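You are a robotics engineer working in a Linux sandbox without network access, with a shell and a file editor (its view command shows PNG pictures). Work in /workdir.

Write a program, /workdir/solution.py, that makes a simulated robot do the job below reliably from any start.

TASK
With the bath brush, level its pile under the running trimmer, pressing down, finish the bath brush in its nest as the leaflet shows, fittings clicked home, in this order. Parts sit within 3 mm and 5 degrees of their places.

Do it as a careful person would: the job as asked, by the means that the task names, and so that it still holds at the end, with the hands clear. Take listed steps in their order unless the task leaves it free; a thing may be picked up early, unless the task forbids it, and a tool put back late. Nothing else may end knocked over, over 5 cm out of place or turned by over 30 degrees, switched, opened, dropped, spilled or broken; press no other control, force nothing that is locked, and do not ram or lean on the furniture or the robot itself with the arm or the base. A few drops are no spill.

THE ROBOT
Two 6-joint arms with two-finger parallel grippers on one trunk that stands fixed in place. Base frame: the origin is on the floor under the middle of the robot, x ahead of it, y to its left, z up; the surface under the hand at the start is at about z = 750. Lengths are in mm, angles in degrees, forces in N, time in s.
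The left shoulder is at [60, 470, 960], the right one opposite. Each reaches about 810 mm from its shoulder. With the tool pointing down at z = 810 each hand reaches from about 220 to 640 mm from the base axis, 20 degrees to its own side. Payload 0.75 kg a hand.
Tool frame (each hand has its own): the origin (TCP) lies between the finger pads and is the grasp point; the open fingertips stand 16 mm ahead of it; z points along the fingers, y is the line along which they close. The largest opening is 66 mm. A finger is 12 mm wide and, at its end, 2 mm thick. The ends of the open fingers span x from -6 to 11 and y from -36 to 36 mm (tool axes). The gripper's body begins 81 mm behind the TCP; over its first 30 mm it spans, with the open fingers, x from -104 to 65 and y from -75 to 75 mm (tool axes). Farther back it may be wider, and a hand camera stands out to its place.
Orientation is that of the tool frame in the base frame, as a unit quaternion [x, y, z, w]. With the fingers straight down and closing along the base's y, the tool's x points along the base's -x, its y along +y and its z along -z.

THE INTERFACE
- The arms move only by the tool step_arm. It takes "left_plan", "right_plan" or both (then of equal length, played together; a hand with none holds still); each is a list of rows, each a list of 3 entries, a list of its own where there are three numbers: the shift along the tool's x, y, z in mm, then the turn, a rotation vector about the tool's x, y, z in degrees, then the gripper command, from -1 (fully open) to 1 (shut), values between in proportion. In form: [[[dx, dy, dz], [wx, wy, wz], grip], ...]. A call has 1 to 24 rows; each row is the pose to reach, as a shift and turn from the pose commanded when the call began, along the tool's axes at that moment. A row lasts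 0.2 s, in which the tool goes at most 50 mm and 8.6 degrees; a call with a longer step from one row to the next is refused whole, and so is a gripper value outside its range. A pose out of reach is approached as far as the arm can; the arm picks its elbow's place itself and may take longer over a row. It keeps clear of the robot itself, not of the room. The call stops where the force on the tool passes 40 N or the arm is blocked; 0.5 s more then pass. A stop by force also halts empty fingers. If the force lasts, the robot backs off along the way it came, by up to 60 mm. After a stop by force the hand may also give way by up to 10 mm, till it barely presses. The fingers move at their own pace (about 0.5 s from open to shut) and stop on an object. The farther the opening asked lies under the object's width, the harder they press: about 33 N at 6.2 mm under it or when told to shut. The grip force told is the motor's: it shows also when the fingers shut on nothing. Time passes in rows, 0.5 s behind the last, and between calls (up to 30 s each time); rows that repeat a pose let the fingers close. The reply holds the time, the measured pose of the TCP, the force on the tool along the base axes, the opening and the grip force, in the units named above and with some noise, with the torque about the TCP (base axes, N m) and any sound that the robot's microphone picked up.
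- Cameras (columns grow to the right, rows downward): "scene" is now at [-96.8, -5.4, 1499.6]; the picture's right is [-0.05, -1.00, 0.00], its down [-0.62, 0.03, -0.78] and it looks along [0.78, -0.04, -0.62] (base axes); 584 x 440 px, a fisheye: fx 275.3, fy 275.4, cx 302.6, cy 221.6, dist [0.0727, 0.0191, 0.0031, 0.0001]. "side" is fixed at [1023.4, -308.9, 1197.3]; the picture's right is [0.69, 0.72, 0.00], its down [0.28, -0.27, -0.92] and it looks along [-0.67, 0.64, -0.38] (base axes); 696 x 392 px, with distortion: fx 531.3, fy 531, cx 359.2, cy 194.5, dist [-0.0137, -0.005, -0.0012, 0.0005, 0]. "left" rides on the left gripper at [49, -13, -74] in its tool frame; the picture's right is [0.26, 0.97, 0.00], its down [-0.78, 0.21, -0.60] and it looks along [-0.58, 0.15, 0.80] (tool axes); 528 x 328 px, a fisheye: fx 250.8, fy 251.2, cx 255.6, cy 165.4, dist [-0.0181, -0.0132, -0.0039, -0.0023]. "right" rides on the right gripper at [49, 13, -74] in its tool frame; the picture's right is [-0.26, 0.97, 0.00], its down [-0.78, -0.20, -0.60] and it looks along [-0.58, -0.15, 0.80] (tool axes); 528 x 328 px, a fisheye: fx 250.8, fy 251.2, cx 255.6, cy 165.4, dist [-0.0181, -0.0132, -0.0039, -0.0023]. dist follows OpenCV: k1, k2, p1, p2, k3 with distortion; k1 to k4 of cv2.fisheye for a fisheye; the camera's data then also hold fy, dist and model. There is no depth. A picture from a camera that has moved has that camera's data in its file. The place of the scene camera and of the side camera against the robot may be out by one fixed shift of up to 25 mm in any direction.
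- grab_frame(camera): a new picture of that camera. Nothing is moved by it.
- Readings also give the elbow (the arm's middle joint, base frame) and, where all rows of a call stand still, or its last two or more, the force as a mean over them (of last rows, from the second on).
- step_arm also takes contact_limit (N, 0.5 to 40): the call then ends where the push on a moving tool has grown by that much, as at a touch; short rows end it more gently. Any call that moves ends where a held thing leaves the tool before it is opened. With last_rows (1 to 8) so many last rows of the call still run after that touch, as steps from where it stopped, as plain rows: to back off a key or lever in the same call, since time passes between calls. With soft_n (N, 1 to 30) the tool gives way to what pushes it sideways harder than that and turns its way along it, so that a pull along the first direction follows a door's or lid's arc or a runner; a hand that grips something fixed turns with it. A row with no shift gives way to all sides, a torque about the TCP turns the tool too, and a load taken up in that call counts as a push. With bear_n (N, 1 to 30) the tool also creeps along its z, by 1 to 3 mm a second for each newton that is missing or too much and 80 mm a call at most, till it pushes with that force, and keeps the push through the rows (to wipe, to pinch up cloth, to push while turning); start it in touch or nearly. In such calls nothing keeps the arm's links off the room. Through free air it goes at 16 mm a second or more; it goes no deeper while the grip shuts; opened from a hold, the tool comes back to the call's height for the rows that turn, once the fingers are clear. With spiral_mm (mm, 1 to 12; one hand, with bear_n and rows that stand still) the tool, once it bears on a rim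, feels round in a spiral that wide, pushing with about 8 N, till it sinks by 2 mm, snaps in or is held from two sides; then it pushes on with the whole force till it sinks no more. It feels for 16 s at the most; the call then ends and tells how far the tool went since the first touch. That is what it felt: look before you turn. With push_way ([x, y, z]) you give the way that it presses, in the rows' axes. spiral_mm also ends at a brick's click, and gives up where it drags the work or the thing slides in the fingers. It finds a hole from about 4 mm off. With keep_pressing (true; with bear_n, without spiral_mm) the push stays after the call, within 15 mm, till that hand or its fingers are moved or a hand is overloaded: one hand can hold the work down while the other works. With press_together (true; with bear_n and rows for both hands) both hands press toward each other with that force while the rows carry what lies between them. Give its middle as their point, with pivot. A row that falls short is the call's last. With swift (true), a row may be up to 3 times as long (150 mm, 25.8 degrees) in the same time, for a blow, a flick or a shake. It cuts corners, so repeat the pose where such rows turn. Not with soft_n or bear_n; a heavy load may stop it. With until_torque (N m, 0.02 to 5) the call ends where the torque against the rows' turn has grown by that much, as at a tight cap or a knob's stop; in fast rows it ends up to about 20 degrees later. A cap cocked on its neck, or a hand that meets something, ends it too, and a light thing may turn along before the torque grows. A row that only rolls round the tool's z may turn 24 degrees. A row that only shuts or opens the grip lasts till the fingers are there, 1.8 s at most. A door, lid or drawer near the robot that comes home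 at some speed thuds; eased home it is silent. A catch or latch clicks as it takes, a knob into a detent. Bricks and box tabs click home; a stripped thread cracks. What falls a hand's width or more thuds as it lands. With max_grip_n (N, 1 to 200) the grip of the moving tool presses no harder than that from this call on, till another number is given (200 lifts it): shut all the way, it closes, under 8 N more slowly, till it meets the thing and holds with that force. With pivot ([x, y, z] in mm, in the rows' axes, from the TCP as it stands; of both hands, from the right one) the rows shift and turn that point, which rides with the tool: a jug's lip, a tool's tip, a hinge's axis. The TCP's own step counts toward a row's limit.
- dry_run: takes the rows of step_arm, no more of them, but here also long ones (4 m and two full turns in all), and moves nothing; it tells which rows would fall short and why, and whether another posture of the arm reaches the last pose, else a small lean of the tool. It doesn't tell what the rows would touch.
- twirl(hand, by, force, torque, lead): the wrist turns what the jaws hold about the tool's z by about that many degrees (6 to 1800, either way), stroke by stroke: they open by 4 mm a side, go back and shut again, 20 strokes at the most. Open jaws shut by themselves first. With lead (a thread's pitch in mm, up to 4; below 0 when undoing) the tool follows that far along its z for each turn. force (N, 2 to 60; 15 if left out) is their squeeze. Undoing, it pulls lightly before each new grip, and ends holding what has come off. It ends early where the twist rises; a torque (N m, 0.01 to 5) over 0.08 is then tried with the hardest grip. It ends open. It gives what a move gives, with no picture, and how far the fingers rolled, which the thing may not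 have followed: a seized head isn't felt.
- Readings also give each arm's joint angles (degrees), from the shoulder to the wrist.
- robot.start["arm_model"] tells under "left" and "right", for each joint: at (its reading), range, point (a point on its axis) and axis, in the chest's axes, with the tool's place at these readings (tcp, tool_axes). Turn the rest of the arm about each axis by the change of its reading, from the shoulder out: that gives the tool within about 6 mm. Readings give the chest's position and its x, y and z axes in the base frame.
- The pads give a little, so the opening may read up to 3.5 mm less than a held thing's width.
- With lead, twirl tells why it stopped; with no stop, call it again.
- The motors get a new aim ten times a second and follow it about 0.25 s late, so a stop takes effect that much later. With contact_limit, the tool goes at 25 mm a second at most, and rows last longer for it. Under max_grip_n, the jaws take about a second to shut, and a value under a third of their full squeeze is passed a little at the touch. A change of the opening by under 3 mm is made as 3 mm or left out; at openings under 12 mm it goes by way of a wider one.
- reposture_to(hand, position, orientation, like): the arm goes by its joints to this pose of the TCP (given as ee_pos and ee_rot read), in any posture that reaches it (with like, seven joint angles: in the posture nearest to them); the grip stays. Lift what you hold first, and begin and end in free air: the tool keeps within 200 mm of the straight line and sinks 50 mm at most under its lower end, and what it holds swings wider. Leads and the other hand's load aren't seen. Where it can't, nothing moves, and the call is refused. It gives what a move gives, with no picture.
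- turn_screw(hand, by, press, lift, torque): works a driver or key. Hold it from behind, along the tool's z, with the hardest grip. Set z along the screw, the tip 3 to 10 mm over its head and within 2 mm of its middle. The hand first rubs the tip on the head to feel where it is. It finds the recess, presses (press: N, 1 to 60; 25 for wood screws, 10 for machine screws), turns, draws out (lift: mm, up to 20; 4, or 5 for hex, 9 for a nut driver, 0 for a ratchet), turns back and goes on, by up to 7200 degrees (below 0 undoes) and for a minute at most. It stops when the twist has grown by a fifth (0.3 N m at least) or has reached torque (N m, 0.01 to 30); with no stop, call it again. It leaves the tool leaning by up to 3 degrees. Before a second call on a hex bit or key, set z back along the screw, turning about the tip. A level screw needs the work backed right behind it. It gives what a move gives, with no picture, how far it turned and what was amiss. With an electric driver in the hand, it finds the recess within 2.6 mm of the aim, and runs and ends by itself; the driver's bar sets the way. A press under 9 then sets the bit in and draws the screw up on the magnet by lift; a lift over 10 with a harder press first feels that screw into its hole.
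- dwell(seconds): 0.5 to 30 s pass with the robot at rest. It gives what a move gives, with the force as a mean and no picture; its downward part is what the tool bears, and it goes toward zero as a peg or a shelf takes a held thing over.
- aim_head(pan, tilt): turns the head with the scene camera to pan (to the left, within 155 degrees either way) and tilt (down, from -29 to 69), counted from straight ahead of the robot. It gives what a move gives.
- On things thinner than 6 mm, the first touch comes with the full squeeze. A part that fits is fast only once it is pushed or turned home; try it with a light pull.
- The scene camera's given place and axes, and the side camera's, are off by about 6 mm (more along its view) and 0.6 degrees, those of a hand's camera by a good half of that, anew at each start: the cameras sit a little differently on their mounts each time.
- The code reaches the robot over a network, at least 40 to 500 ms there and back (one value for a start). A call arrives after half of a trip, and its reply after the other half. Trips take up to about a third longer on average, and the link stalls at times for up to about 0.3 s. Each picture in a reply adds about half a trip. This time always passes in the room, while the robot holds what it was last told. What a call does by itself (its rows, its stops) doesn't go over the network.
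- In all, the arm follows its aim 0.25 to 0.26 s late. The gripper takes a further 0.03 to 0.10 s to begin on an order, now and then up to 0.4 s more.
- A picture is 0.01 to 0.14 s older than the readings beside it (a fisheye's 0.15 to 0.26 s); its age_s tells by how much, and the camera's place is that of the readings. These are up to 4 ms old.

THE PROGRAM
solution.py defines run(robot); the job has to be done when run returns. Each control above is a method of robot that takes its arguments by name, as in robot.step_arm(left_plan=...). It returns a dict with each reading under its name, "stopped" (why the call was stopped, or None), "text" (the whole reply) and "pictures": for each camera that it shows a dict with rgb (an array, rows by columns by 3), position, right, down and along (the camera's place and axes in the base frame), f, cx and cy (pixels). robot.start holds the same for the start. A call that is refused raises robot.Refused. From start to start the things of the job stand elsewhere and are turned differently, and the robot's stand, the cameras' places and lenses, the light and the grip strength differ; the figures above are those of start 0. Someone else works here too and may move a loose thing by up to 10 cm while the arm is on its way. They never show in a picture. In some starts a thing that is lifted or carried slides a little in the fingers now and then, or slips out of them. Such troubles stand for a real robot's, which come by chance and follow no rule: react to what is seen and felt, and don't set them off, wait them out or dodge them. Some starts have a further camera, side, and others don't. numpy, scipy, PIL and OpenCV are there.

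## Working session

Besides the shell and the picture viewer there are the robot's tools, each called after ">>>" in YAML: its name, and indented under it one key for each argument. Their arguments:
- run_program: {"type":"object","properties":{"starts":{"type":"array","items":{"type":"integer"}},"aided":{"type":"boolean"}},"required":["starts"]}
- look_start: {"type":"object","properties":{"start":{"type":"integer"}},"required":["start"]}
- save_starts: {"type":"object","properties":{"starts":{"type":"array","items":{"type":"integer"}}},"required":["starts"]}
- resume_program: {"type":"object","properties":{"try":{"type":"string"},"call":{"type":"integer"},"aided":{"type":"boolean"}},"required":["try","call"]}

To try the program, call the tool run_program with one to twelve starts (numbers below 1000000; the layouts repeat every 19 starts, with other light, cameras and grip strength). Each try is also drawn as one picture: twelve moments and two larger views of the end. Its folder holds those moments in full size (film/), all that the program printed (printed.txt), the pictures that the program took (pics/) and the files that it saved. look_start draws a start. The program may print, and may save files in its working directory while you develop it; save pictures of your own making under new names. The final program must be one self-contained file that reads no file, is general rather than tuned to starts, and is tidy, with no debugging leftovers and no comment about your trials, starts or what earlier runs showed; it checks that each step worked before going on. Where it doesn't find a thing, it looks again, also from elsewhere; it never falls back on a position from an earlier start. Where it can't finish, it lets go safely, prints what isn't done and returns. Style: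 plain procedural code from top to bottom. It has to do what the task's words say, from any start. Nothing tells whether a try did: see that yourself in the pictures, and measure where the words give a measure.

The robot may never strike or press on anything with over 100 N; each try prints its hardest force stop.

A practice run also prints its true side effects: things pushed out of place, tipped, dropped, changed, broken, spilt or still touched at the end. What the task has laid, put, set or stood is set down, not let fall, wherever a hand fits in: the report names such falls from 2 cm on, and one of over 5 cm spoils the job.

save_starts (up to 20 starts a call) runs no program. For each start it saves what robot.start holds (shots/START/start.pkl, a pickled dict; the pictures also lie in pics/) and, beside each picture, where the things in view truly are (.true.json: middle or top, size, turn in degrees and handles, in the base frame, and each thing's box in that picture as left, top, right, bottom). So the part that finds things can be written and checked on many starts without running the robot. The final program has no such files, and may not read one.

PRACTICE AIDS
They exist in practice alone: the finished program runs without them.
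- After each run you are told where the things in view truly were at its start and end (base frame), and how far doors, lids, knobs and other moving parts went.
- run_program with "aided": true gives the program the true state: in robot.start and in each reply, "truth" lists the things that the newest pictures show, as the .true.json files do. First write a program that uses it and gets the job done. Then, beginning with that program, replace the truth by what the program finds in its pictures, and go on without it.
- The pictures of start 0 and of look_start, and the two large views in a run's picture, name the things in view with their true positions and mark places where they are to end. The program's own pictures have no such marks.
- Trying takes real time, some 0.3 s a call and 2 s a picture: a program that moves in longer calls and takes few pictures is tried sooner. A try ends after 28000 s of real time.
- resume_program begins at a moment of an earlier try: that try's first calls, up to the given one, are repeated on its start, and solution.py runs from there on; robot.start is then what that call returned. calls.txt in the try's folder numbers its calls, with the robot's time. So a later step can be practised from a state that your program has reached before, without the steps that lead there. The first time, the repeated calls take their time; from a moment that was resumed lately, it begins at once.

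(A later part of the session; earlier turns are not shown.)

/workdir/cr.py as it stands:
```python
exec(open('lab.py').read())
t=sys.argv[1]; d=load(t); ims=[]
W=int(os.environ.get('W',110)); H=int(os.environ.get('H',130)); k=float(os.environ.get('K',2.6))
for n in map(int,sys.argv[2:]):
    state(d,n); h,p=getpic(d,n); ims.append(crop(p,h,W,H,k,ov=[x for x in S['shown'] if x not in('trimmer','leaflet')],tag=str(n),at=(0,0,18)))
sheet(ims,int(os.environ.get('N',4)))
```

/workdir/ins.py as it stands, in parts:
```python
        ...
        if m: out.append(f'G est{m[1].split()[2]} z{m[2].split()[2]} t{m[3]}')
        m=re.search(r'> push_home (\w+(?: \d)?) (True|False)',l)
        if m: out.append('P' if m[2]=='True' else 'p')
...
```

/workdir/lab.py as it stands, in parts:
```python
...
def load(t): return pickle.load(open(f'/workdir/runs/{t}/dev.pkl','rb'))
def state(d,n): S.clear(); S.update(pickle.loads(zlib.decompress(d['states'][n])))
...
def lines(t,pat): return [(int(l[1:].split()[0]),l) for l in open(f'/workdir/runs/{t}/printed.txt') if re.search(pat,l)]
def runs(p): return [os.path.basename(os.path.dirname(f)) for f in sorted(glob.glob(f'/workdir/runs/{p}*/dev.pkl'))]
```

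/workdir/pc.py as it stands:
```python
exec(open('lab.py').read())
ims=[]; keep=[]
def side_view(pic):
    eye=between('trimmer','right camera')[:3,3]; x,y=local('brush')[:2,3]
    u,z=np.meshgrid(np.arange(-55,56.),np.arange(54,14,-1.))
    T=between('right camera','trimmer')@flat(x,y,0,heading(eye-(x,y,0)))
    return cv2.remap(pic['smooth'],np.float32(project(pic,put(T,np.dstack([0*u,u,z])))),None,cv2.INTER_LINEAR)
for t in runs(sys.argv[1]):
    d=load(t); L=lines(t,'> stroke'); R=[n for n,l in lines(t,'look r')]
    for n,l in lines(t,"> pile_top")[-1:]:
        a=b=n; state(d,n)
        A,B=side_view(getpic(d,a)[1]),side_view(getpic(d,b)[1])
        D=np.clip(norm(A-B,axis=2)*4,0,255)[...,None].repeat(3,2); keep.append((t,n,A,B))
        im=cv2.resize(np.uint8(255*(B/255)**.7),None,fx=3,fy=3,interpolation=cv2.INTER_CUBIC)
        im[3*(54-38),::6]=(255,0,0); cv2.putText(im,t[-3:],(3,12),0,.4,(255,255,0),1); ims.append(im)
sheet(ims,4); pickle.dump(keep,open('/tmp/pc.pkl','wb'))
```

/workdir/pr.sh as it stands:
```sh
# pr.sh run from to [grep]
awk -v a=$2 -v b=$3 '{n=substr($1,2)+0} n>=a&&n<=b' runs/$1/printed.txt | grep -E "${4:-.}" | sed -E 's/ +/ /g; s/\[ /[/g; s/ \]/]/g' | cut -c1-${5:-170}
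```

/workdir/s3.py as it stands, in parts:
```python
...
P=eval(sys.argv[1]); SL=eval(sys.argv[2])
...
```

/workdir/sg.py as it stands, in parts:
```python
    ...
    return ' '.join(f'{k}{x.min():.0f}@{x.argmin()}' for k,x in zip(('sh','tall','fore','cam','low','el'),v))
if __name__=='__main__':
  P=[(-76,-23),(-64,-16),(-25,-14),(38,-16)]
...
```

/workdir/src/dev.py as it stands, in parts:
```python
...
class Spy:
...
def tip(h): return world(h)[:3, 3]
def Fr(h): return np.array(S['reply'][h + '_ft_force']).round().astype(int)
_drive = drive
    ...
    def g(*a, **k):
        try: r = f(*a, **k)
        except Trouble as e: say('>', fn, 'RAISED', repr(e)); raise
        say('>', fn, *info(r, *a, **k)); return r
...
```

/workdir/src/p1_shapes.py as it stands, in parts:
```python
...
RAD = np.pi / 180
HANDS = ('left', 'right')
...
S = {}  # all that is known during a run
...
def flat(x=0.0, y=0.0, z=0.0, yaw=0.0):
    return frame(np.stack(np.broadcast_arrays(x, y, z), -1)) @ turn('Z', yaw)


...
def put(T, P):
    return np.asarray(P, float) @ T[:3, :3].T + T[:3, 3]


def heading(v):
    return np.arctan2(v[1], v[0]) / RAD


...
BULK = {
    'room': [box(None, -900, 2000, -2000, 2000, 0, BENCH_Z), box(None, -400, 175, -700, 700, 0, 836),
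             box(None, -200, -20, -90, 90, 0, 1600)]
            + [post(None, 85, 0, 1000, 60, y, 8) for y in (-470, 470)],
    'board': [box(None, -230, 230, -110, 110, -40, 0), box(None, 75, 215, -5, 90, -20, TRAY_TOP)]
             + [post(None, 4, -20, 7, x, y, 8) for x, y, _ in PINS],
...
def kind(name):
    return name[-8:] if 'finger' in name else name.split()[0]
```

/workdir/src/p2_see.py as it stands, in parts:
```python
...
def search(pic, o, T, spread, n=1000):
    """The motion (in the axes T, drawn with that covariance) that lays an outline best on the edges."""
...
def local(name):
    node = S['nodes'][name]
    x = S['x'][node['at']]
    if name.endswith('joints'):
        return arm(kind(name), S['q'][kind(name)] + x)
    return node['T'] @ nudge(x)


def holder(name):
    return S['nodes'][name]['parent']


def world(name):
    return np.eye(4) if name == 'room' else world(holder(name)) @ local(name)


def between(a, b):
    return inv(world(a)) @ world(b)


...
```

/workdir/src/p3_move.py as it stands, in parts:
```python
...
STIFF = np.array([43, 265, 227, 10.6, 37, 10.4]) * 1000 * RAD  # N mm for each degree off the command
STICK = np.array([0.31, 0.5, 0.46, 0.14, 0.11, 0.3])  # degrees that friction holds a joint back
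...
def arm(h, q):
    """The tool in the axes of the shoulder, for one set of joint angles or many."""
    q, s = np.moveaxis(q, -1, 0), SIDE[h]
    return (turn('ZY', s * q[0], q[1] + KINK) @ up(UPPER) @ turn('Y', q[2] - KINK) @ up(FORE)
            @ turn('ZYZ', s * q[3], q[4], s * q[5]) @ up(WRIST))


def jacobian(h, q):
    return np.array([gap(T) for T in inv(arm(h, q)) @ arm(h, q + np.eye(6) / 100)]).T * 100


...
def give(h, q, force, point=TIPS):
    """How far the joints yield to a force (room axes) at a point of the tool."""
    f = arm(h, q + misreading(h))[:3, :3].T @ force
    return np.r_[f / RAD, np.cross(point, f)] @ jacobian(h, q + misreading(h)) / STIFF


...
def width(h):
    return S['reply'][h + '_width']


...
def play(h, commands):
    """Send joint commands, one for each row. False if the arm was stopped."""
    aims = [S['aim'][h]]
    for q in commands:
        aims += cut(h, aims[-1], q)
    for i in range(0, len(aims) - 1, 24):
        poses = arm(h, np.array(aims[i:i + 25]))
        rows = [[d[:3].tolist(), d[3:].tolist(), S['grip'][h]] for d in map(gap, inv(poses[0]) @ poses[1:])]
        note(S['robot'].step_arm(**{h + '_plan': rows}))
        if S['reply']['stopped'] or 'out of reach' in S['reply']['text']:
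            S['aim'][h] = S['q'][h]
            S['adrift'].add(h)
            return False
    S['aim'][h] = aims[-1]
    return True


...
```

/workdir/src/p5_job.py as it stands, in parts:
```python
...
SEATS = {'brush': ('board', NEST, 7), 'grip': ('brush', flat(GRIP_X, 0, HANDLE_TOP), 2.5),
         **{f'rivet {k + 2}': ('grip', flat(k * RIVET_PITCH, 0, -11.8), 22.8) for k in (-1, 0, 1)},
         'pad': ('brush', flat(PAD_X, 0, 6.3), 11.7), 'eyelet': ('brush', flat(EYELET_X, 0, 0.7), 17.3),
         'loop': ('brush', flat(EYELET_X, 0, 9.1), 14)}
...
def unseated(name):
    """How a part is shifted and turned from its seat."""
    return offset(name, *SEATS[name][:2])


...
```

```bash
cd /workdir && python pc.py 065; bash pr.sh 065_start309 0 999 '> (stroke|pile_top|level_pile|shove)|Mishap' 100; for r in runs/065*; do echo -n "${r: -3}: "; grep -E '> (stroke|pile_top)' $r/printed.txt | awk '{printf "%s%s ", substr($4,1,1), $5}'; echo; done
```

```text
Mishap: the brush is not where it was
[144 277s] > shove [-76.9 1.6 0. -0. 0. 147.3] 
[180 394s] > stroke 5.8 
[217 483s] > stroke 26.4 
[218 483s] > pile_top 40.0
[256 578s] > stroke 27.9 
[257 578s] > pile_top 37.0
[295 668s] > stroke 28.6 
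[296 668s] > pile_top 34.0
[342 805s] > stroke 28.8 
[343 805s] > pile_top 35.0
Mishap: the pile is not level
[391 931s] > stroke 31.1 
[392 931s] > pile_top 34.0
[429 1016s] > stroke 34.0 
[430 1016s] > pile_top 35.0
[451 1056s] > shove [-124. 27.7 0.1 -0.1 0. 147.7] 
304: s14.9 s43.3 p35.0 
305: s14.0 s39.8 p34.0 
306: s13.7 s40.8 p34.0 
307: s7.6 s35.8 p34.0 
308: s11.4 s41.7 p34.6 
309: s5.8 s26.4 p40.0 s27.9 p37.0 s28.6 p34.0 s28.8 p35.0 s31.1 p34.0 s34.0 p35.0 
310: s10.0 s40.1 p35.0 
311: s13.1 s40.2 p36.0 
312: s13.6 s40.5 p37.6 
313: s12.9 s40.1 p34.0 
314: s12.3 s36.7 p35.0 
315: s12.1 s40.6 p40.0 
```

View /tmp/m.jpg

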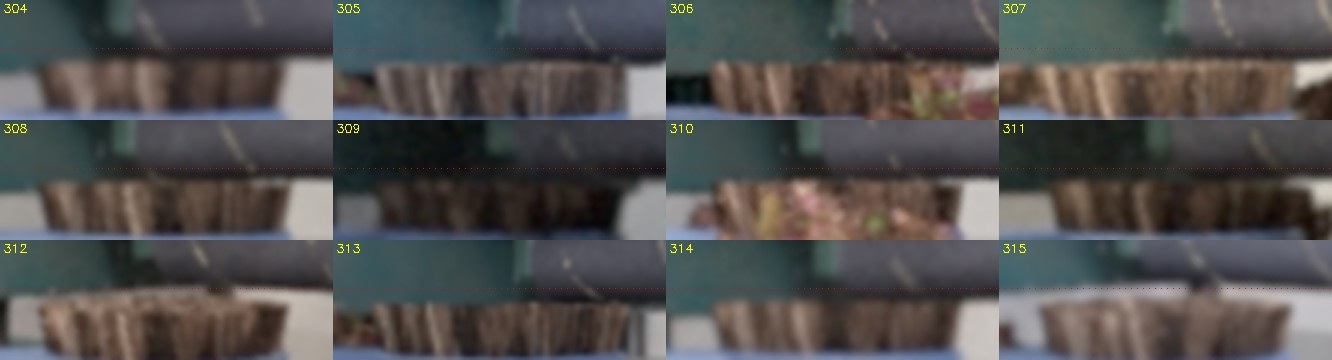

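```bash
cd /workdir && cat > pu.py <<'E'
exec(open('lab.py').read())
def show(t,name):
    d=load(t)
    for n,l in lines(t,'> push_home '+name):
        c=[m for m,_ in lines(t,'> click_home') if m<n][-1]
        a=[m for m,x in lines(t,'look') if m<c][-1]
        out=[]
        for k in range(a+1,c+1):
            state(d,k); e=[e for e in d['log'] if e[0]==k and e[1]=='step_arm'][0]; h=list(e[2])[0][:-5]
            B=between('brush',h); lo=min((put(B,(s*5,0,0)) for s in (-1,1)),key=lambda p:p[2])
            F=world('brush')[:3,:3].T@e[3][h+'_ft_force']
            out.append(f"{(lo-put(between('brush',SEATS[name][0])@SEATS[name][1],(0,0,BULK[kind(name)][0]['v'][:,2].max()))).round(1)}F{F.round().astype(int)}")
        print(t[-3:],h[0],'ok' if 'True' in l else 'NO','z',B[:3,2].round(2),re.sub(' +',' ',' '.join(out)).replace('[ ','['))
for t in sys.argv[2:]:
    for r in runs(t): show(r,sys.argv[1])
E
python pu.py pad 065
```

```text
304 l ok z [-0.  0. -1.] [4.9 -1.8 0.8]F[2 1 6] [4.7 -2. 0.5]F[3 3 15] [4.5 -2.2 -0.6]F[3 2 19]
305 l ok z [ 0. -0. -1.] [-4.6 0.4 0.8]F[2 0 2] [-5.3 -0.3 -0.1]F[1 1 13] [-5.2 -0. -0.8]F[3 3 21]
306 r NO z [-0.43  0.12 -0.9 ] [1.8 0.4 0.5]F[10 -4 4] [3.7 -0.2 -0.8]F[-6 2 14] [4.1 -0.5 -1. ]F[-17 4 20] [5.3 -1.3 -0.3]F[1 0 7] [6.3 -2. -1. ]F[3 0 21] [6.6 -2.1 -1.4]F[-12 3 31]
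306 r NO z [-0.43  0.11 -0.9 ] [0.9 -0.7 0.7]F[-3 1 4] [2.8 -1.2 -0.8]F[-4 1 14] [3.2 -1.6 -0.9]F[-10 2 19] [4.5 -2.4 -0.1]F[-13 4 7] [5.6 -4.2 -1.5]F[10 -3 21] [6. -4.2 -1.9]F[-21 7 31]
306 r NO z [-0.43  0.1  -0.9 ] [0.5 0.3 0.6]F[-2 1 4] [2.4 0. -0.8]F[-12 4 14] [3. -0.5 -1. ]F[-13 4 21] [5. -1.8 0.1]F[3 -2 7] [5.5 -1.8 -1.1]F[5 -2 21] [6.1 -1.8 -1.3]F[-5 0 29]
306 r ok z [-0.45  0.08 -0.89] [0.8 0.4 0.7]F[-1 0 5] [3. 0. -0.6]F[-8 1 14] [3.5 -0.6 -0.7]F[-10 2 19] [4.7 -0.9 -0.8]F[-2 2 5]
307 l ok z [-0.  0. -1.] [-5.1 -2. 0.1]F[1 1 2] [-5.7 -2.3 -0.5]F[2 1 12] [3.6 -0. -1.7]F[6 4 19]
308 l ok z [-0.  0. -1.] [2.6 0.4 -0.2]F[-1 1 5] [2.3 0.5 -0.6]F[1 1 14] [2. -0. -1.5]F[6 4 18]
309 r ok z [-0.13  0.04 -0.99] [1.6 -1.2 -0. ]F[-2 1 4] [2.9 -1.9 -0.9]F[-2 3 15] [2.8 -2. -1.4]F[2 -1 21]
310 l ok z [ 0.    0.01 -1.  ] [-5.5 -1.4 0. ]F[2 0 5] [-5.5 -2.1 -0.4]F[3 1 14] [-5.8 -1.3 -1.2]F[5 5 20]
311 r ok z [-0.5   0.14 -0.86] [-0.3 0.2 1. ]F[0 1 5] [1.8 -0.4 -0.3]F[-6 3 15] [2.6 -0.3 -0.5]F[-14 4 21] [2.9 -0. -0.6]F[-13 6 5]
312 r NO z [-0.43  0.12 -0.89] [-1.1 -1.4 0. ]F[-4 1 3] [1.3 -2.7 -1.1]F[3 -3 15] [2.1 -3.1 -1.2]F[-4 -2 20] [2.9 -3.4 -0.8]F[0 0 6] [3.4 -3.2 -1.3]F[4 -2 21] [3.7 -3. -1.4]F[-9 3 32]
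312 r NO z [-0.43  0.12 -0.89] [-0.2 -1.2 0.7]F[-2 1 3] [2.1 -1.9 -1. ]F[-11 4 15] [2.7 -2.1 -1. ]F[-5 0 20] [3.2 -2.9 -0.4]F[3 -2 7] [4.3 -3.2 -1.1]F[8 -4 21] [4.7 -2.8 -1.3]F[-14 5 29]
312 r NO z [-0.43  0.09 -0.9 ] [-0.5 -0.5 1.1]F[14 -6 2] [1.9 -0.8 -0.3]F[-12 5 15] [2.5 -1.6 -0.3]F[1 -3 20] [3. -2.3 -0.1]F[-8 4 5] [4. -2.3 -0.6]F[10 -6 21] [3.7 -3.2 0.9]F[3 -3 2]
312 r NO z [-0.43  0.09 -0.9 ] [0. 0.4 0.7]F[13 -6 3] [1.9 -0.2 -0.4]F[0 0 14] [2.2 -0.2 -0.4]F[-9 1 20] [2.5 -0.9 -0.1]F[-15 7 6] [4.4 -1.8 -1. ]F[8 -6 20] [5.1 -1.3 -1.1]F[-18 5 30]
312 l ok z [ 0.01  0.   -1.  ] [-4.3 0.2 0.5]F[1 1 4] [-4.1 0.1 -1. ]F[3 2 14]
314 r ok z [-0.44  0.13 -0.89] [1.3 1.1 0.5]F[2 -1 5] [3.4 1.1 -0.6]F[-12 5 13] [4.1 0.4 -0.8]F[-6 1 20] [4.2 0.5 -0.8]F[-7 4 5]
```

```bash
cd /workdir && cat > pu.py <<'E'
exec(open('lab.py').read())
def felt(h,r):
    q=S['q'][h]; R=arm(h,q)[:3,:3]; J=jacobian(h,q)
    tau=np.r_[R.T@r[h+'_ft_force']/RAD,R.T@r[h+'_moment']*1000]@J/STIFF
    A=np.array([give(h,q,e) for e in np.eye(3)]).T
    return -np.linalg.lstsq(A/STICK[:,None],tau/STICK,rcond=None)[0]
def show(t,name):
    d=load(t)
    for n,l in lines(t,'> push_home '+name):
        c=[m for m,_ in lines(t,'> click_home') if m<n][-1]
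        a=[m for m,x in lines(t,'look') if m<c][-1]
        out=[]
        for k in range(a+1,c+1):
            state(d,k); e=[e for e in d['log'] if e[0]==k and e[1]=='step_arm'][0]; h=list(e[2])[0][:-5]
            B=between('brush',h)
            F=world('brush')[:3,:3].T@felt(h,e[3])
            out.append(f"{F.round(1)}")
        print(t[-3:],name,h[0],'ok' if 'True' in l else 'NO','z',B[:2,2].round(2),re.sub(' +',' ',' '.join(out)).replace('[ ','['))
if __name__=='__main__':
  for t in sys.argv[2:]:
    for r in runs(t): show(r,sys.argv[1])
E
python pu.py pad 065; python pu.py rivet 065_start306 065_start312;python pu.py eyelet 065_start306 065_start312
```

```text
304 pad l ok z [-0.  0.] [-1.1 0.1 -6. ] [-2.5 -1.7 -16. ] [-4.4 -2.2 -20.5]
305 pad l ok z [ 0. -0.] [-2.2 0.2 -2.8] [-1.9 -1. -13.2] [-3.2 -2.3 -21.6]
306 pad r NO z [-0.43  0.12] [-9.2 3.6 -4.6] [6.5 -2.2 -13.9] [15.2 -3. -21.9] [0.6 -0.5 -5.2] [-3.2 0.8 -21.7] [12.6 -4. -29.7]
306 pad r NO z [-0.43  0.11] [2.1 -0.3 -4.5] [4.5 -0.9 -14.8] [10.8 -2.3 -20.8] [12.7 -5.1 -3.8] [-8.2 2.3 -20.7] [19.8 -6.6 -30. ]
306 pad r NO z [-0.43  0.1 ] [2. -1.5 -2.1] [10.8 -3.3 -15.3] [12.4 -3.3 -23.5] [-1.4 0.9 -5.5] [-5.4 2.2 -20.3] [7.1 -0.5 -28.2]
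306 pad r ok z [-0.45  0.08] [-0.2 -0.2 -5.5] [6.1 -0.3 -16.6] [10.5 -2.1 -19.2] [3.7 -2.4 -4.2]
307 pad l ok z [-0.  0.] [-1.1 -0.3 -2.1] [-3.3 -1.3 -12.2] [-5.6 -2.8 -19.3]
308 pad l ok z [-0.  0.] [1.4 -0.6 -4.9] [-1.3 -1.5 -14.3] [-5.7 -3.5 -18.5]
309 pad r ok z [-0.13  0.04] [1.1 -0.3 -4.3] [2.1 -3.6 -14.3] [-1.3 0.6 -20.7]
310 pad l ok z [0.   0.01] [-1.3 0. -4.6] [-3. -1.3 -14.2] [-4.5 -4. -20.8]
311 pad r ok z [-0.5   0.14] [-1.8 -0.1 -8.2] [4. -2.1 -19.7] [11.6 -2.4 -25.7] [13.3 -6.6 -1.4]
312 pad r NO z [-0.43  0.12] [2.5 -0.9 -3.8] [-2.1 2.4 -14.1] [4.1 1.8 -22. ] [1.1 -1. -3.8] [-4. 1.7 -17.8] [9.4 -3.4 -31.5]
312 pad r NO z [-0.43  0.12] [1.6 -0.7 -3.3] [8.1 -2.3 -20.1] [4.8 0.5 -23.4] [-0.4 0.2 -2.1] [-6.8 2.8 -19.9] [12.5 -3.6 -32.9]
312 pad r NO z [-0.43  0.09] [-13.3 5.6 -1.4] [9.1 -3.6 -18.4] [1.3 1.6 -18.5] [9. -4.5 -4.3] [-8.5 4.6 -18.9] [-3.6 3.1 -2. ]
312 pad r NO z [-0.43  0.09] [-12.1 5.8 -0.9] [1. -0.1 -15. ] [7.2 -0.5 -25.3] [13.1 -6.2 -6.7] [-5.9 4.6 -17.3] [14.2 -3.2 -35.8]
312 pad l ok z [0.01 0.  ] [-0.7 -0.8 -4.1] [-2.7 -1.6 -14. ]
314 pad r ok z [-0.44  0.13] [-1.3 0.4 -3.9] [9.9 -4. -16.5] [7.9 -1.8 -18.3] [7.7 -4.8 -2.6]
306 rivet l ok z [-0.    0.03] [-1.1 -0.3 -6.8] [-1.2 -1.5 -17.6]
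306 rivet r ok z [-0.26  0.11] [-3.4 1.3 -4.9] [3.9 -2.1 -12.7]
306 rivet r ok z [-0.14  0.04] [-0.8 0.8 -6.2] [7.4 -3.4 -14.9]
312 rivet l ok z [0.01 0.01] [0.5 -0.4 -5.4] [-2.6 -2. -16.4]
312 rivet r ok z [-0.23  0.15] [-3.3 1. -6.5] [1.4 -0.8 -14.8] [2.3 -3. -18.8] [5. -3.6 -6.2]
312 rivet r ok z [-0.11  0.07] [0.5 -0.7 -4.9] [3.5 -2.7 -15.8] [7.2 -3. -23.7] [-5.1 1.9 -4.3]
306 eyelet r ok z [-0.  0.] [6.1 -1.7 -6.6] [5.1 -2. -16.1]
312 eyelet r ok z [-0.  0.] [2. -1. -3.6] [0.8 -1.5 -14.7] [2.2 -1.6 -20.7]
```

```bash
cd /workdir && cat > pv.py <<'E'
exec(open('lab.py').read())
t,name=sys.argv[1:3]; d=load(t); a,b=map(int,sys.argv[3:5])
for n,l in lines(t,r'> (take|carry|aim|drop_in|rock_in|sink|let_go|push_home)|  at '):
    if a<=n<=b:
        state(d,n); h=holder(name)
        if h not in HANDS: print(n,l.split()[3],unseated(name).round(1)); continue
        z=local(name)[:3,2]; H=between('brush',h)
        print(n,l.split()[3] if '>' in l else '  look',unseated(name).round(1),'piv %.0f %.0f'%(np.arcsin(z[0])/RAD,np.arcsin(z[1])/RAD),'hand',(H[:3,3]-put(between('brush',SEATS[name][0]),SEATS[name][1][:3,3])).round(1),'Fz %.0f'%S['reply'][h+'_ft_force'][2],width(h))
print('hand x in brush',H[:3,0],S['q'][h] if h in HANDS else '')
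E
python pv.py 065_start315 "rivet 1" 0 300 | sed -E 's/ +/ /g; s/\[ /[/g; s/ \]/]/g' | head -40; bash pr.sh 065_start315 0 300 'lay_grip|choose (grip|rivet)'
```

```text
24 carrying_grasp [-22.4 70.7 11.8 0. -0. -0.1]
31 take [-22.4 70.5 11.8 0. -0. -0.1]
36 carry [-22.5 70.4 11.8 0. 0. -0.]
41 let_go [-22.7 70.1 11.8 0. 0. 0.2]
49 take [-23.2 70.1 11.8 0. -0. 0.4]
53 carry [-23.1 70.1 11.8 0. -0. 0.4]
55 aim [-23.1 70.1 11.8 0. -0. 0.4]
57 aim [-23.1 70.1 11.8 0. -0. 0.4]
59 aim [-23.1 70.1 11.8 0. 0. 0.4]
64 let_go [-23.2 70.1 11.8 0. 0. 0.4]
78 take [-23.1 70. 11.8 0. 0. 0.4]
87 let_go [-23.1 70. 11.8 0. 0. 0.4]
96 take [-23.1 70.1 11.8 0. 0. 0.4]
118 let_go [-23.1 70.1 11.8 0. 0. 0.4]
125 take [-23.1 70.1 11.8 0. 0. 0.4]
153 let_go [-23.1 70.1 11.8 0. 0. 0.4]
163 take [-23.1 70.1 11.8 0. 0. 0.4]
172 let_go [-23.1 70.1 11.8 0. 0. 0.4]
172 carrying_grasp [-23.1 70.1 11.8 0. 0. 0.4]
181 take [-23.1 70.1 11.8 0. 0. 0.4]
186 carry [-23. 70.1 11.8 0. 0. 0.3]
188 aim [-22.9 70. 11.8 -0. 0. 0.4]
193 let_go [-22.9 70. 11.8 -0. 0. 0.4]
200 take [-22.8 70. 11.8 -0. 0. 0.3]
205 carry [-22.9 69.9 11.8 -0. 0. 0.3]
207 aim [-22.9 69.9 11.8 -0. 0. 0.3]
212 let_go [-22.9 69.9 11.8 -0. 0. 0.3]
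221 take [-22.7 68. 9.8 -0.4 -0.4 0.1]
225 [[161.9 71.2 -19.5 -0. -0.4 0.2]
225 carry [161.9 71.2 -19.5 -0. -0.4 0.2]
227 [-0.7 [163.3 71.2 -8.4 0.3 -0.8 0.3]
227 aim [163.3 71.2 -8.4 0.3 -0.8 0.3]
230 [[159.8 70.9 -7.4 0. 0.4 0.2]
233 let_go [160.1 70.9 -7.7 -0. 0.7 0.3]
240 take [160.4 72. -7.7 1.5 1.2 15.5] piv -8 -1 hand [161.8 71.7 17.4] Fz 1 10.8
244 look [0.4 0.8 35.3 0.6 -0.9 0.1] piv -7 -1 hand [0.4 1.3 57.6] Fz -2 10.8
244 carry [0.4 0.8 35.3 0.6 -0.9 0.1] piv -7 -1 hand [0.4 1.3 57.6] Fz -2 10.8
246 look [0.1 1.3 28.3 -0.3 0.3 0.1] piv -8 -1 hand [0.7 2.3 50.3] Fz 1 10.8
246 aim [0.1 1.3 28.3 -0.3 0.3 0.1] piv -8 -1 hand [0.7 2.3 50.3] Fz 1 10.8
247 drop_in [1.8 0. 21.8 0.2 -0.1 -0.1] piv -8 -1 hand [2.3 0.8 43.9] Fz 7 10.8
[212 350s] > choose grip left tilt 0 [63. 60. 44. -3. 73. 152.] [51. 30. 99. -3. 48. 139.] cost 27
[233 382s] > lay_grip [0.8 0.2 0.4 0.1 -0.9 -0.2] 
[233 382s] > choose rivet 1 left tilt 8 [55. 52. 56. -5. 61. 10.] [47. 23. 110. 0. 36. -17.] cost 25
```

```bash
cd /workdir && a=$(grep -m1 "choose eyelet" runs/065_start307/printed.txt | cut -c2-4); python pv.py 065_start307 eyelet $((a+1)) $((a+62)) | sed -E 's/ +/ /g; s/\[ /[/g; s/ \]/]/g' | head -44
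```

```text
400 take [128.6 126.7 -0.2 0.2 0.8 -29.5] piv -7 0 hand [128.8 126.5 15.6] Fz 0 16.7
404 look [0.7 -4.3 29. -0.2 -0.2 -0.2] piv -7 0 hand [0.8 -4.3 44.9] Fz 3 16.7
404 carry [0.7 -4.3 29. -0.2 -0.2 -0.2] piv -7 0 hand [0.8 -4.3 44.9] Fz 3 16.7
406 look [3.5 3.3 24.5 19.6 -5.7 0.2] piv -7 0 hand [2. -2.2 39.4] Fz 2 16.7
407 rock_in [-0.9 0.7 16.1 -0.1 0.3 -0.] piv -7 0 hand [-0.7 0.7 32.] Fz 8 16.7
408 look [1.1 -0.1 16.5 -0.8 -3.7 0.] piv -11 1 hand [0.1 -0. 32.4] Fz 8 16.7
410 look [2.7 -0.6 31.3 -1.3 -4.8 0.2] piv -12 1 hand [1.3 -0.3 47.1] Fz -4 16.7
412 look [-0.4 -2.6 25.7 -19.8 5.3 -0.] piv -12 1 hand [1. 2.8 40.7] Fz 2 16.7
413 rock_in [-0.3 2.2 16.4 0.2 0.3 -0.2] piv -12 1 hand [-0.3 2.1 32.4] Fz 7 16.7
414 look [0.7 1.3 16.5 -0.1 -3.1 -0.6] piv -15 1 hand [-0.2 1.2 32.5] Fz 7 16.7
416 look [1.7 0.5 32.5 -0.5 -3.9 -0.5] piv -16 1 hand [0.4 0.6 48.4] Fz -5 16.7
418 look [2.1 2.6 24.3 19.5 -5.8 0.3] piv -16 1 hand [0.2 -2.8 39.3] Fz -4 16.7
419 rock_in [-1.2 -0.6 16. -0.1 0.3 0.2] piv -16 1 hand [-1.4 -0.7 32.] Fz 9 16.7
420 look [0.3 0.3 16.1 -1. -3.6 0.7] piv -20 1 hand [-1.1 0.5 32.1] Fz 9 16.7
422 look [-0.7 0.8 15.1 -2. -9.9 -0.] piv -31 2 hand [-4.2 1.2 30.7] Fz 8 16.7
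424 look [0. 1.3 15.2 -1.3 -7.2 -0.3] piv -40 2 hand [-3.4 1.6 31.4] Fz 7 16.7
427 look [-1.5 1.8 13.8 -0.3 -2. 0.2] piv -41 2 hand [-3.6 2. 32.1] Fz 8 16.7
427 sink [-1.5 1.8 13.8 -0.3 -2. 0.2] piv -41 2 hand [-3.6 2. 32.1] Fz 8 16.7
429 look [-0.4 2.2 28.8 -0.6 -2.4 0.9] piv -41 2 hand [-2.3 2.4 47.3] Fz -5 16.7
431 look [1.8 -1.4 23.8 -6.2 -19.6 0.2] piv -41 1 hand [-5.4 0.5 41.] Fz 1 16.7
432 rock_in [0.2 -0.2 14.7 0.8 -2.4 0.5] piv -41 1 hand [-1.6 -0.5 33.3] Fz 6 16.7
433 look [1.5 -0.7 14.4 0.8 -1.9 0.6] piv -41 1 hand [-0.4 -1.1 32.9] Fz 6 16.7
435 look [-1.4 2.3 14. 0.6 -1.6 -0.1] piv -41 1 hand [-3.3 2. 32.1] Fz 7 16.7
438 look [-0.6 2.4 15.4 1. -2. -0.6] piv -41 2 hand [-3.1 2. 31.4] Fz 8 16.7
446 look [-0.6 2.6 8.1 -3.7 -0.4 6.5] piv -41 -3 hand [-1.9 4.1 21.3] Fz 6 16.7
446 sink [-0.6 2.6 8.1 -3.7 -0.4 6.5] piv -41 -3 hand [-1.9 4.1 21.3] Fz 6 16.7
450 look [3.8 3.4 28.7 -2.4 -2.8 4.1] piv -41 -2 hand [1.7 4.3 42.2] Fz -6 16.7
452 look [-0. 1.2 25. -18.6 6. -0.8] piv -41 -1 hand [0.1 5.9 37.9] Fz 3 16.7
453 rock_in [3.8 1.5 8.8 1.1 -2.6 -0.9] piv -41 -1 hand [1.8 1.6 22.3] Fz 4 16.7
hand x in brush [0.74 -0.23 -0.63] [62.82 35.79 97.95 19.27 7.91 -25.79]
```

```bash
cd /workdir && python pv.py 065_start315 "rivet 1" 247 290 2>&1| sed -E 's/ +/ /g; s/\[ /[/g; s/ \]/]/g' | head -20; N=5 W=90 H=100 K=2.8 python cr.py 065_start307 404 406 408 412 414 418 420 424 446 454
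```

```text
247 drop_in [1.8 0. 21.8 0.2 -0.1 -0.1] piv -8 -1 hand [2.3 0.8 43.9] Fz 7 10.8
248 look [0.9 1.2 21.5 -0.2 0.3 0.] piv -9 -0 hand [1.8 2.4 43.5] Fz 7 10.8
250 look [2.2 1.5 35.8 0.8 -0.7 0.] piv -8 -0 hand [2.4 2.7 57.6] Fz -5 10.8
252 look [-2.1 2.9 29.7 17.3 10.3 0.1] piv -8 -1 hand [2.5 -2.2 50.1] Fz 2 10.8
253 rock_in [-0.8 -1.4 16.6 -0.4 0.3 -0.2] piv -8 -1 hand [0.3 -0. 38.3] Fz 2 10.7
254 look [-0.6 0.4 16.6 -0.5 -0.4 -0.4] piv -7 -0 hand [0.4 1.9 38.2] Fz 2 10.7
257 look [1.7 2.2 11.4 -0.1 1.7 0.2] piv -9 -1 hand [3.5 3.5 32.8] Fz 14 10.7
259 look [2.5 2.3 11.2 -0.1 2. 0.1] piv -12 -2 hand [4.6 3.7 32.7] Fz 5 10.7
261 look [4.2 2.6 10.8 -1.2 -0.6 -0.1] piv -13 -0 hand [5.4 4.5 32.2] Fz 4 10.8
261 sink [4.2 2.6 10.8 -1.2 -0.6 -0.1] piv -13 -0 hand [5.4 4.5 32.2] Fz 4 10.8
263 look [4.2 0.7 36.7 -6.2 4.2 -0.9] piv -20 2 hand [7. 4.9 57.7] Fz -5 10.8
265 look [1.7 0.6 26.9 -0.8 0.4 -0.1] piv -21 2 hand [3.3 2.8 48.2] Fz -4 10.8
267 look [0.9 1.2 26.6 -0.1 0.1 -0.1] piv -21 2 hand [2.3 3.1 47.9] Fz -4 10.8
267 aim [0.9 1.2 26.6 -0.1 0.1 -0.1] piv -21 2 hand [2.3 3.1 47.9] Fz -4 10.8
268 drop_in [1.9 1.4 21.9 0.5 -0.6 0.3] piv -21 2 hand [3.1 3. 43.3] Fz 8 10.8
269 look [0.6 1.7 22.1 -1.8 2.3 0.5] piv -25 3 hand [2.9 4.3 43.4] Fz 8 10.8
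271 look [2.1 2. 35.2 -0.7 0.9 0.6] piv -22 2 hand [3.3 4.2 56.6] Fz -5 10.8
273 look [1.9 0.1 30. -17. -10.7 0.6] piv -22 2 hand [-1.1 8.5 50.1] Fz 2 10.8
274 rock_in [-1.9 1.4 21.5 0.1 0. 0.] piv -22 2 hand [-0.7 3.4 42.9] Fz 8 10.8
275 look [-2.5 2.5 21.5 -3. 2.2 -0.4] piv -26 4 hand [-0.5 5.3 42.9] Fz 8 10.8
```

View /tmp/m.jpg

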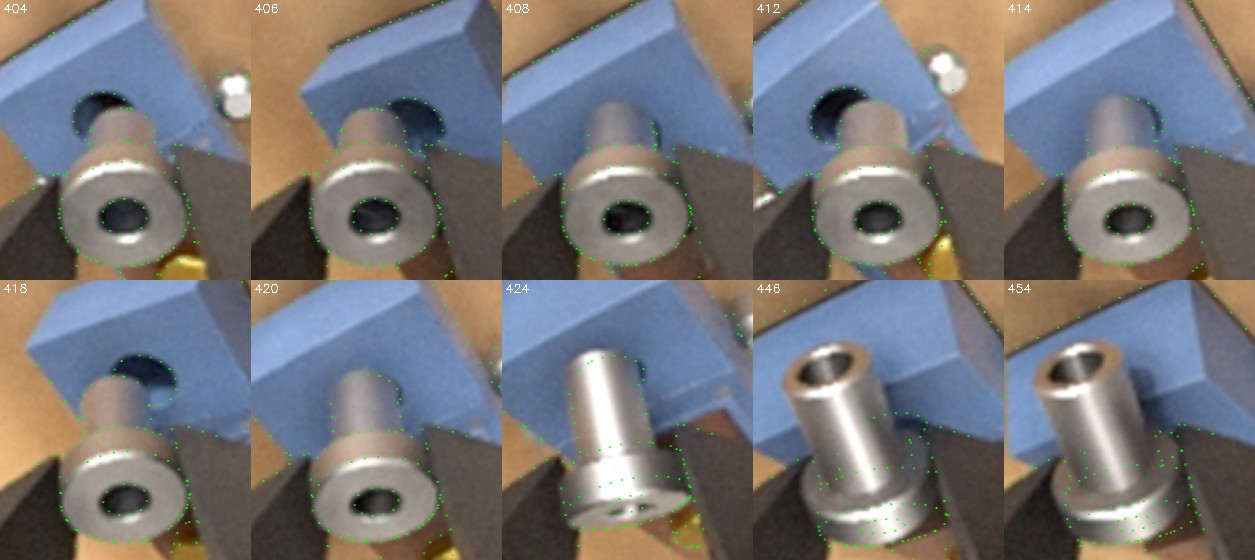

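```bash
cd /workdir && ls runs | sed 's/_.*//' | uniq -c | awk '$1>=5{printf "%s(%s) ",$2,$1}'; echo; cat > st.py <<'E'
exec(open('lab.py').read())
rows=[]
for t in sum([runs(a) for a in sys.argv[1:]],[]):
    L=lines(t,r'> (drop_in|rock_in)'); 
    if not L: continue
    d=load(t); cnt={}
    for n,l in L:
        m=re.search(r'> (\w+) (\w+(?: \d)?) .*?in by (-?[\d.]+)',l); name=m[2]; cnt[name]=cnt.get(name,0)+1
        if cnt[name]>4: continue
        try:
            o=[]
            for k in (n-1,n,n+1):
                state(d,k); h=holder(name); P=world(SEATS[name][0])@SEATS[name][1]
                A=flat(*P[:3,3],heading(world(h)[:,1])+90); g=inv(A)@world(name); z=local(name)[:3,2]
                o.append(np.r_[g[:3,3],g[:2,2]/RAD,np.arcsin(z[0])/RAD])
            nxt=[x for k,x in lines(t,r'> (sink|drop_in|rock_in|let_go)') if k>n][:2]
            ok=any('let_go' in x for x in nxt) and 'rock_in' not in nxt[0] and 'drop_in' not in nxt[0]
            rows.append(dict(t=t,n=n,name=kind(name),how=m[1][0],k=cnt[name],h=h,o=np.array(o),ok=ok,inby=float(m[3]),q=S['q'][h],depth=SEATS[name][2]))
        except Exception as e: pass
pickle.dump(rows,open('/tmp/rows.pkl','wb')); print(len(rows))
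E
python st.py 05 06 2>&1 | tail -3
```

```text
016(12) 017(12) 039(9) 042(6) 043(12) 044(6) 045(12) 060(12) 061(12) 063(6) 065(12) 
    m=re.search(r'> (\w+) (\w+(?: \d)?) .*?in by (-?[\d.]+)',l); name=m[2]; cnt[name]=cnt.get(name,0)+1
                                                                      ~^^^
TypeError: 'NoneType' object is not subscriptable
```

```bash
cd /workdir && sed -i 's/; name=m\[2\]; cnt/\n        if not m: continue\n        name=m[2]; cnt/' st.py && python st.py 043 044 045 05 06 2>&1 | tail -3; cat > st2.py <<'E'
import pickle,numpy as np,re
np.set_printoptions(precision=1,suppress=True,linewidth=220)
R=pickle.load(open('/tmp/rows.pkl','rb'))
for name in ('rivet','pad','eyelet','loop'):
  for how in 'dr':
    A=[r for r in R if r['name']==name and r['how']==how]
    if not A: continue
    I=[r for r in A if r['ok'] and r['inby']>3]; F=[r for r in A if not r['ok']]
    print(name,how,[(k,sum(r['ok'] for r in A if r['k']==k),sum(r['k']==k for r in A)) for k in (1,2,3,4)],'in-hole est',np.mean([r['o'][2,:2] for r in I],0),np.std([r['o'][2,:2] for r in I],0),'fail est',np.median([r['o'][2,:3]-(0,0,r['depth']) for r in F],0) if F else '', 'piv',np.array([r['o'][2,5]-r['o'][1,5] for r in F]).round().astype(int))
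for r in R:
    if r['name']=='eyelet' and (not r['ok'] or r['k']>1): print(re.sub(' +',' ',f"{r['t'][:3]}{r['t'][-4:]} {r['k']} {r['h'][0]} {r['ok']} pre {r['o'][0]} end {r['o'][1,:3]} look {r['o'][2,:3]} {r['o'][2,5]:.0f}"))
E
python st2.py
```

```text
240
rivet d [(1, 69, 79), (2, 3, 6), (3, 1, 3), (4, 1, 2)] in-hole est [ 0.5 -0.1] [0.8 0.6] fail est [-1.2  0.  -0.7] piv [ 2 -2 -6 -1 -2 -6 -1  0  2 -9 -5  1 -3  0 -1 -4]
rivet r [(1, 14, 20), (2, 7, 10), (3, 0, 3), (4, 0, 2)] in-hole est [ 2.  -0.1] [1.3 1.1] fail est [ 1.3 -1.4 -1.7] piv [ 2 -3 -3  3 -1 -2 -5  4 -3  2 -6 -5  1 -3]
pad d [(1, 22, 25), (2, 3, 4), (3, 0, 0), (4, 0, 1)] in-hole est [-0.7 -0.1] [0.8 0.4] fail est [-0.   1.3 -1.3] piv [ 0 -1  0  0  0]
pad r [(1, 3, 6), (2, 3, 3), (3, 0, 1), (4, 0, 0)] in-hole est [ 0.3 -3.4] [1.5 7.3] fail est [ 1.9  0.2 -1.3] piv [0 0 1 2]
eyelet r [(1, 23, 30), (2, 3, 7), (3, 1, 4), (4, 0, 3)] in-hole est [-0.3 -0.1] [0.7 0.4] fail est [ 0.1  0.3 -0.9] piv [-3 -5 -7 -6 -4  1 -4  0  2 -2 -2 -2  1 -4 -3 -4  1]
loop d [(1, 2, 4), (2, 0, 1), (3, 0, 0), (4, 0, 1)] in-hole est [-0. -0.] [0. 0.] fail est [-2.2 -0.1  1.1] piv [0 0 0 0]
loop r [(1, 21, 22), (2, 2, 2), (3, 0, 1), (4, 0, 0)] in-hole est [ 0.7 -0.3] [0.9 0.4] fail est [1.5 0.2 4.1] piv [0 0]
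045t247 1 l False pre [ 2.8 -0.4 23.7 -19.1 -0.1 -15.4] end [-3.3 1.3 15.9] look [-0.9 0.1 15.9] -18
045t247 2 l False pre [ 2.6 -0.5 23.4 -19.2 0.1 -17.8] end [-2.9 2. 16.2] look [-1.1 1.5 16.2] -23
045t247 3 l False pre [ 2.3 -0.6 23.7 -18.9 0.3 -22. ] end [-3.3 1.8 16.3] look [-1.4 1.3 16.3] -29
045t247 4 l False pre [ 1.7 -0.4 24.1 -19.5 0.1 -30.4] end [-2.8 2.1 16.6] look [-0.8 1.1 16.6] -36
060t266 1 l False pre [ 0.5 -0.4 23.3 -19.3 -0.2 -15.4] end [-3.1 2.7 16.3] look [-0.4 0.9 16.4] -20
060t266 2 l True pre [ -2.4 1.8 24.2 -0.8 -19.6 -21.3] end [ 3.3 0.3 11.1] look [-0.7 0.4 11.4] -21
060t267 1 r False pre [ 2.2 2.6 23.6 -0.2 -20.1 -7.3] end [-2.1 -8.8 16.8] look [-2.6 -9.3 16.7] -6
060t267 2 r False pre [-0.4 -3.4 26.4 -0.2 20. -7.2] end [-1.5 2.8 16.5] look [ 0.1 1.2 16.2] -11
060t267 3 r True pre [ -0.3 2.6 26.1 0.4 -19.9 -13. ] end [-0.7 -0.9 15.9] look [-0.3 -0.1 16.2] -16
061t289 1 r False pre [ -0.1 4.7 24.3 0.3 -20.4 -6.9] end [ 0.3 -0.2 15.4] look [ 0.4 -0.2 16.1] -7
061t289 2 r True pre [ -0. 1.6 23.6 0.1 -20. -27.7] end [ 1.5 -0.7 10.6] look [-1.2 -0. 10.9] -23
061t301 1 r False pre [ 1. 3.7 23.8 -0.1 -19.9 -7.7] end [-0.1 -9.1 16. ] look [-1.1 -9. 16.5] -6
061t301 2 r True pre [ 0.9 -0.6 24.5 -0.5 19.4 -6.9] end [ 0.2 -0.7 11.4] look [-0.8 -0.2 11.7] -5
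061t303 1 l False pre [ 1.8 0.2 24.2 -18.9 0.1 -15.2] end [-3.4 2.4 16.6] look [-0.1 2. 16.9] -17
061t303 2 l False pre [ -1.3 3.5 24.7 0.4 -19.7 -16.3] end [ 1.3 -2.5 16.4] look [ 0.5 -1.1 16.6] -19
061t303 3 l False pre [ 1.3 -1.8 23.9 -0.6 19.6 -18. ] end [-1.4 0.9 16.7] look [ 0.2 0.1 16.5] -20
061t303 4 l False pre [ 2.2 0.9 23.9 -20.1 -0.3 -36.8] end [-2.4 3.7 16.4] look [ 0.1 2.9 16.1] -36
065t307 1 r False pre [ 2.6 3.9 24.5 -0.2 -20.2 -6.7] end [-1. 0.4 16.1] look [ 1.1 0.1 16.5] -11
065t307 2 r False pre [ 0.4 -2.7 25.7 0.1 19.8 -11.7] end [-0.8 1.9 16.4] look [ 0.4 1.4 16.5] -15
065t307 3 r False pre [ 1.4 2.9 24.3 -0.3 -20.1 -16.2] end [-0.9 -1. 16. ] look [ 0.3 0.3 16.1] -20
065t307 4 r False pre [ 2.2 -0.9 23.8 -19.8 0.2 -41.1] end [ 0.3 -0.2 14.7] look [ 1.7 -0.4 14.4] -41
```

```bash
cd /workdir && cat > st3.py <<'E'
exec(open('lab.py').read())
tot=0
for t in sum([runs(a) for a in sys.argv[1:]],[]):
    seq=[]
    for n,l in lines(t,r'> (drop_in|rock_in|sink)|  at '):
        if 'drop_in' in l or 'rock_in' in l: seq=[l.split()[3][0]]
        elif '  at ' in l: seq.append(l.split('[')[2].split()[2])
        elif 'in by' in l:
            tot+=1
            if len(seq)>2: print(t[:3]+t[-4:],l.split()[4][:3]+l.split()[5][0],*seq,'->',l.split('[')[2].split()[2],end=' | ')
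print(tot)
E
python st3.py 043 044 045 05 06
```

```text
060t266 riv3 d 19.1 10.5 -> 3.1 | 060t267 eyei r 16.2 15.8 16.2 3.6 -> 3.6 | 060t269 riv2 d 20.7 20.1 -> 3.1 | 060t271 riv1 r 15.3 11.4 11.3 10.7 -> 10.7 | 060t271 riv1 r 12.9 10.9 10.8 10.8 -> 10.8 | 060t273 riv2 r 13. 11.4 -> 3.9 | 060t276 looi d 15.3 15.3 -> 3.6 | 060t277 riv1 r 16. 9.5 9.3 8.4 -> 8.4 | 060t277 riv1 d 18.4 9.7 9.1 9.3 -> 9.3 | 060t283 riv1 r 16. 4.2 4.8 4.6 -> 4.6 | 060t283 riv3 r 10. 3.8 -> 3.8 | 061t287 riv1 d 19.4 10.2 -> 3.8 | 061t289 eyei r 10.9 3.5 -> 3.5 | 061t294 riv1 d 20.6 18.9 -> 3. | 061t298 riv3 d 19.2 11.4 -> 2.7 | 061t300 riv1 d 17.9 11.2 -> 3. | 061t300 padi d 9.4 9.6 10.2 -> 3.1 | 061t301 riv2 d 19.8 3.4 -> 3.4 | 061t302 riv2 d 18.6 3.8 -> 3.8 | 061t303 eyei r 16.5 15.9 15.2 16.2 -> 16.2 | 064t290 eyei r 12.2 4.2 4.1 4.1 -> 4.1 | 064t294 riv2 d 19.6 10.8 5.1 5.1 -> 5.1 | 065t304 riv2 d 18.5 3.4 -> 3.4 | 065t304 riv3 d 18.4 4.2 4. -> 4. | 065t304 looi d 10.9 5.4 5.3 5.9 -> 5.9 | 065t304 looi r 7.7 7.3 7.1 7.4 -> 7.4 | 065t304 looi d 10.6 10.4 10.1 9.9 -> 9.9 | 065t304 looi r 10.8 10.6 10.5 10.6 -> 10.6 | 065t304 looi d 10.6 10.2 8. 7.9 -> 7.9 | 065t306 riv1 r 16.5 10. -> 3.5 | 065t307 eyei r 16.1 15.1 15.2 13.8 -> 13.8 | 065t307 eyei r 14.4 14. 15.4 8.1 -> 8.1 | 065t307 eyei r 12.7 12.4 12.7 12.8 -> 12.8 | 065t307 eyei r 12.9 13. 12.7 12.7 -> 12.7 | 065t307 eyei r 13. 13. 13.1 12.9 -> 12.9 | 065t307 eyei r 14.8 14. 13.8 14.3 -> 14.3 | 065t307 eyei r 15.2 15.3 15.2 15.2 -> 15.2 | 065t307 eyei r 14.5 15. 15.3 15.2 -> 15.2 | 065t307 eyei r 9.5 8.5 8.7 8.5 -> 8.5 | 065t307 eyei r 14.7 11.6 7.4 6.5 -> 6.5 | 065t308 padi d 9.5 9.6 9.7 9.8 -> 9.8 | 065t309 riv3 d 18.9 3.3 -> 3.3 | 065t312 eyei r 16.4 15.5 -> 3. | 065t315 riv1 r 16.6 11.4 11.2 10.8 -> 10.8 | 065t315 riv1 r 17.1 10.4 9.3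 9.3 -> 9.3 | 065t315 riv1 d 19.7 11.2 9.9 9.5 -> 9.5 | 065t315 riv1 r 18.3 15.5 13.7 9.9 -> 9.9 | 204
```

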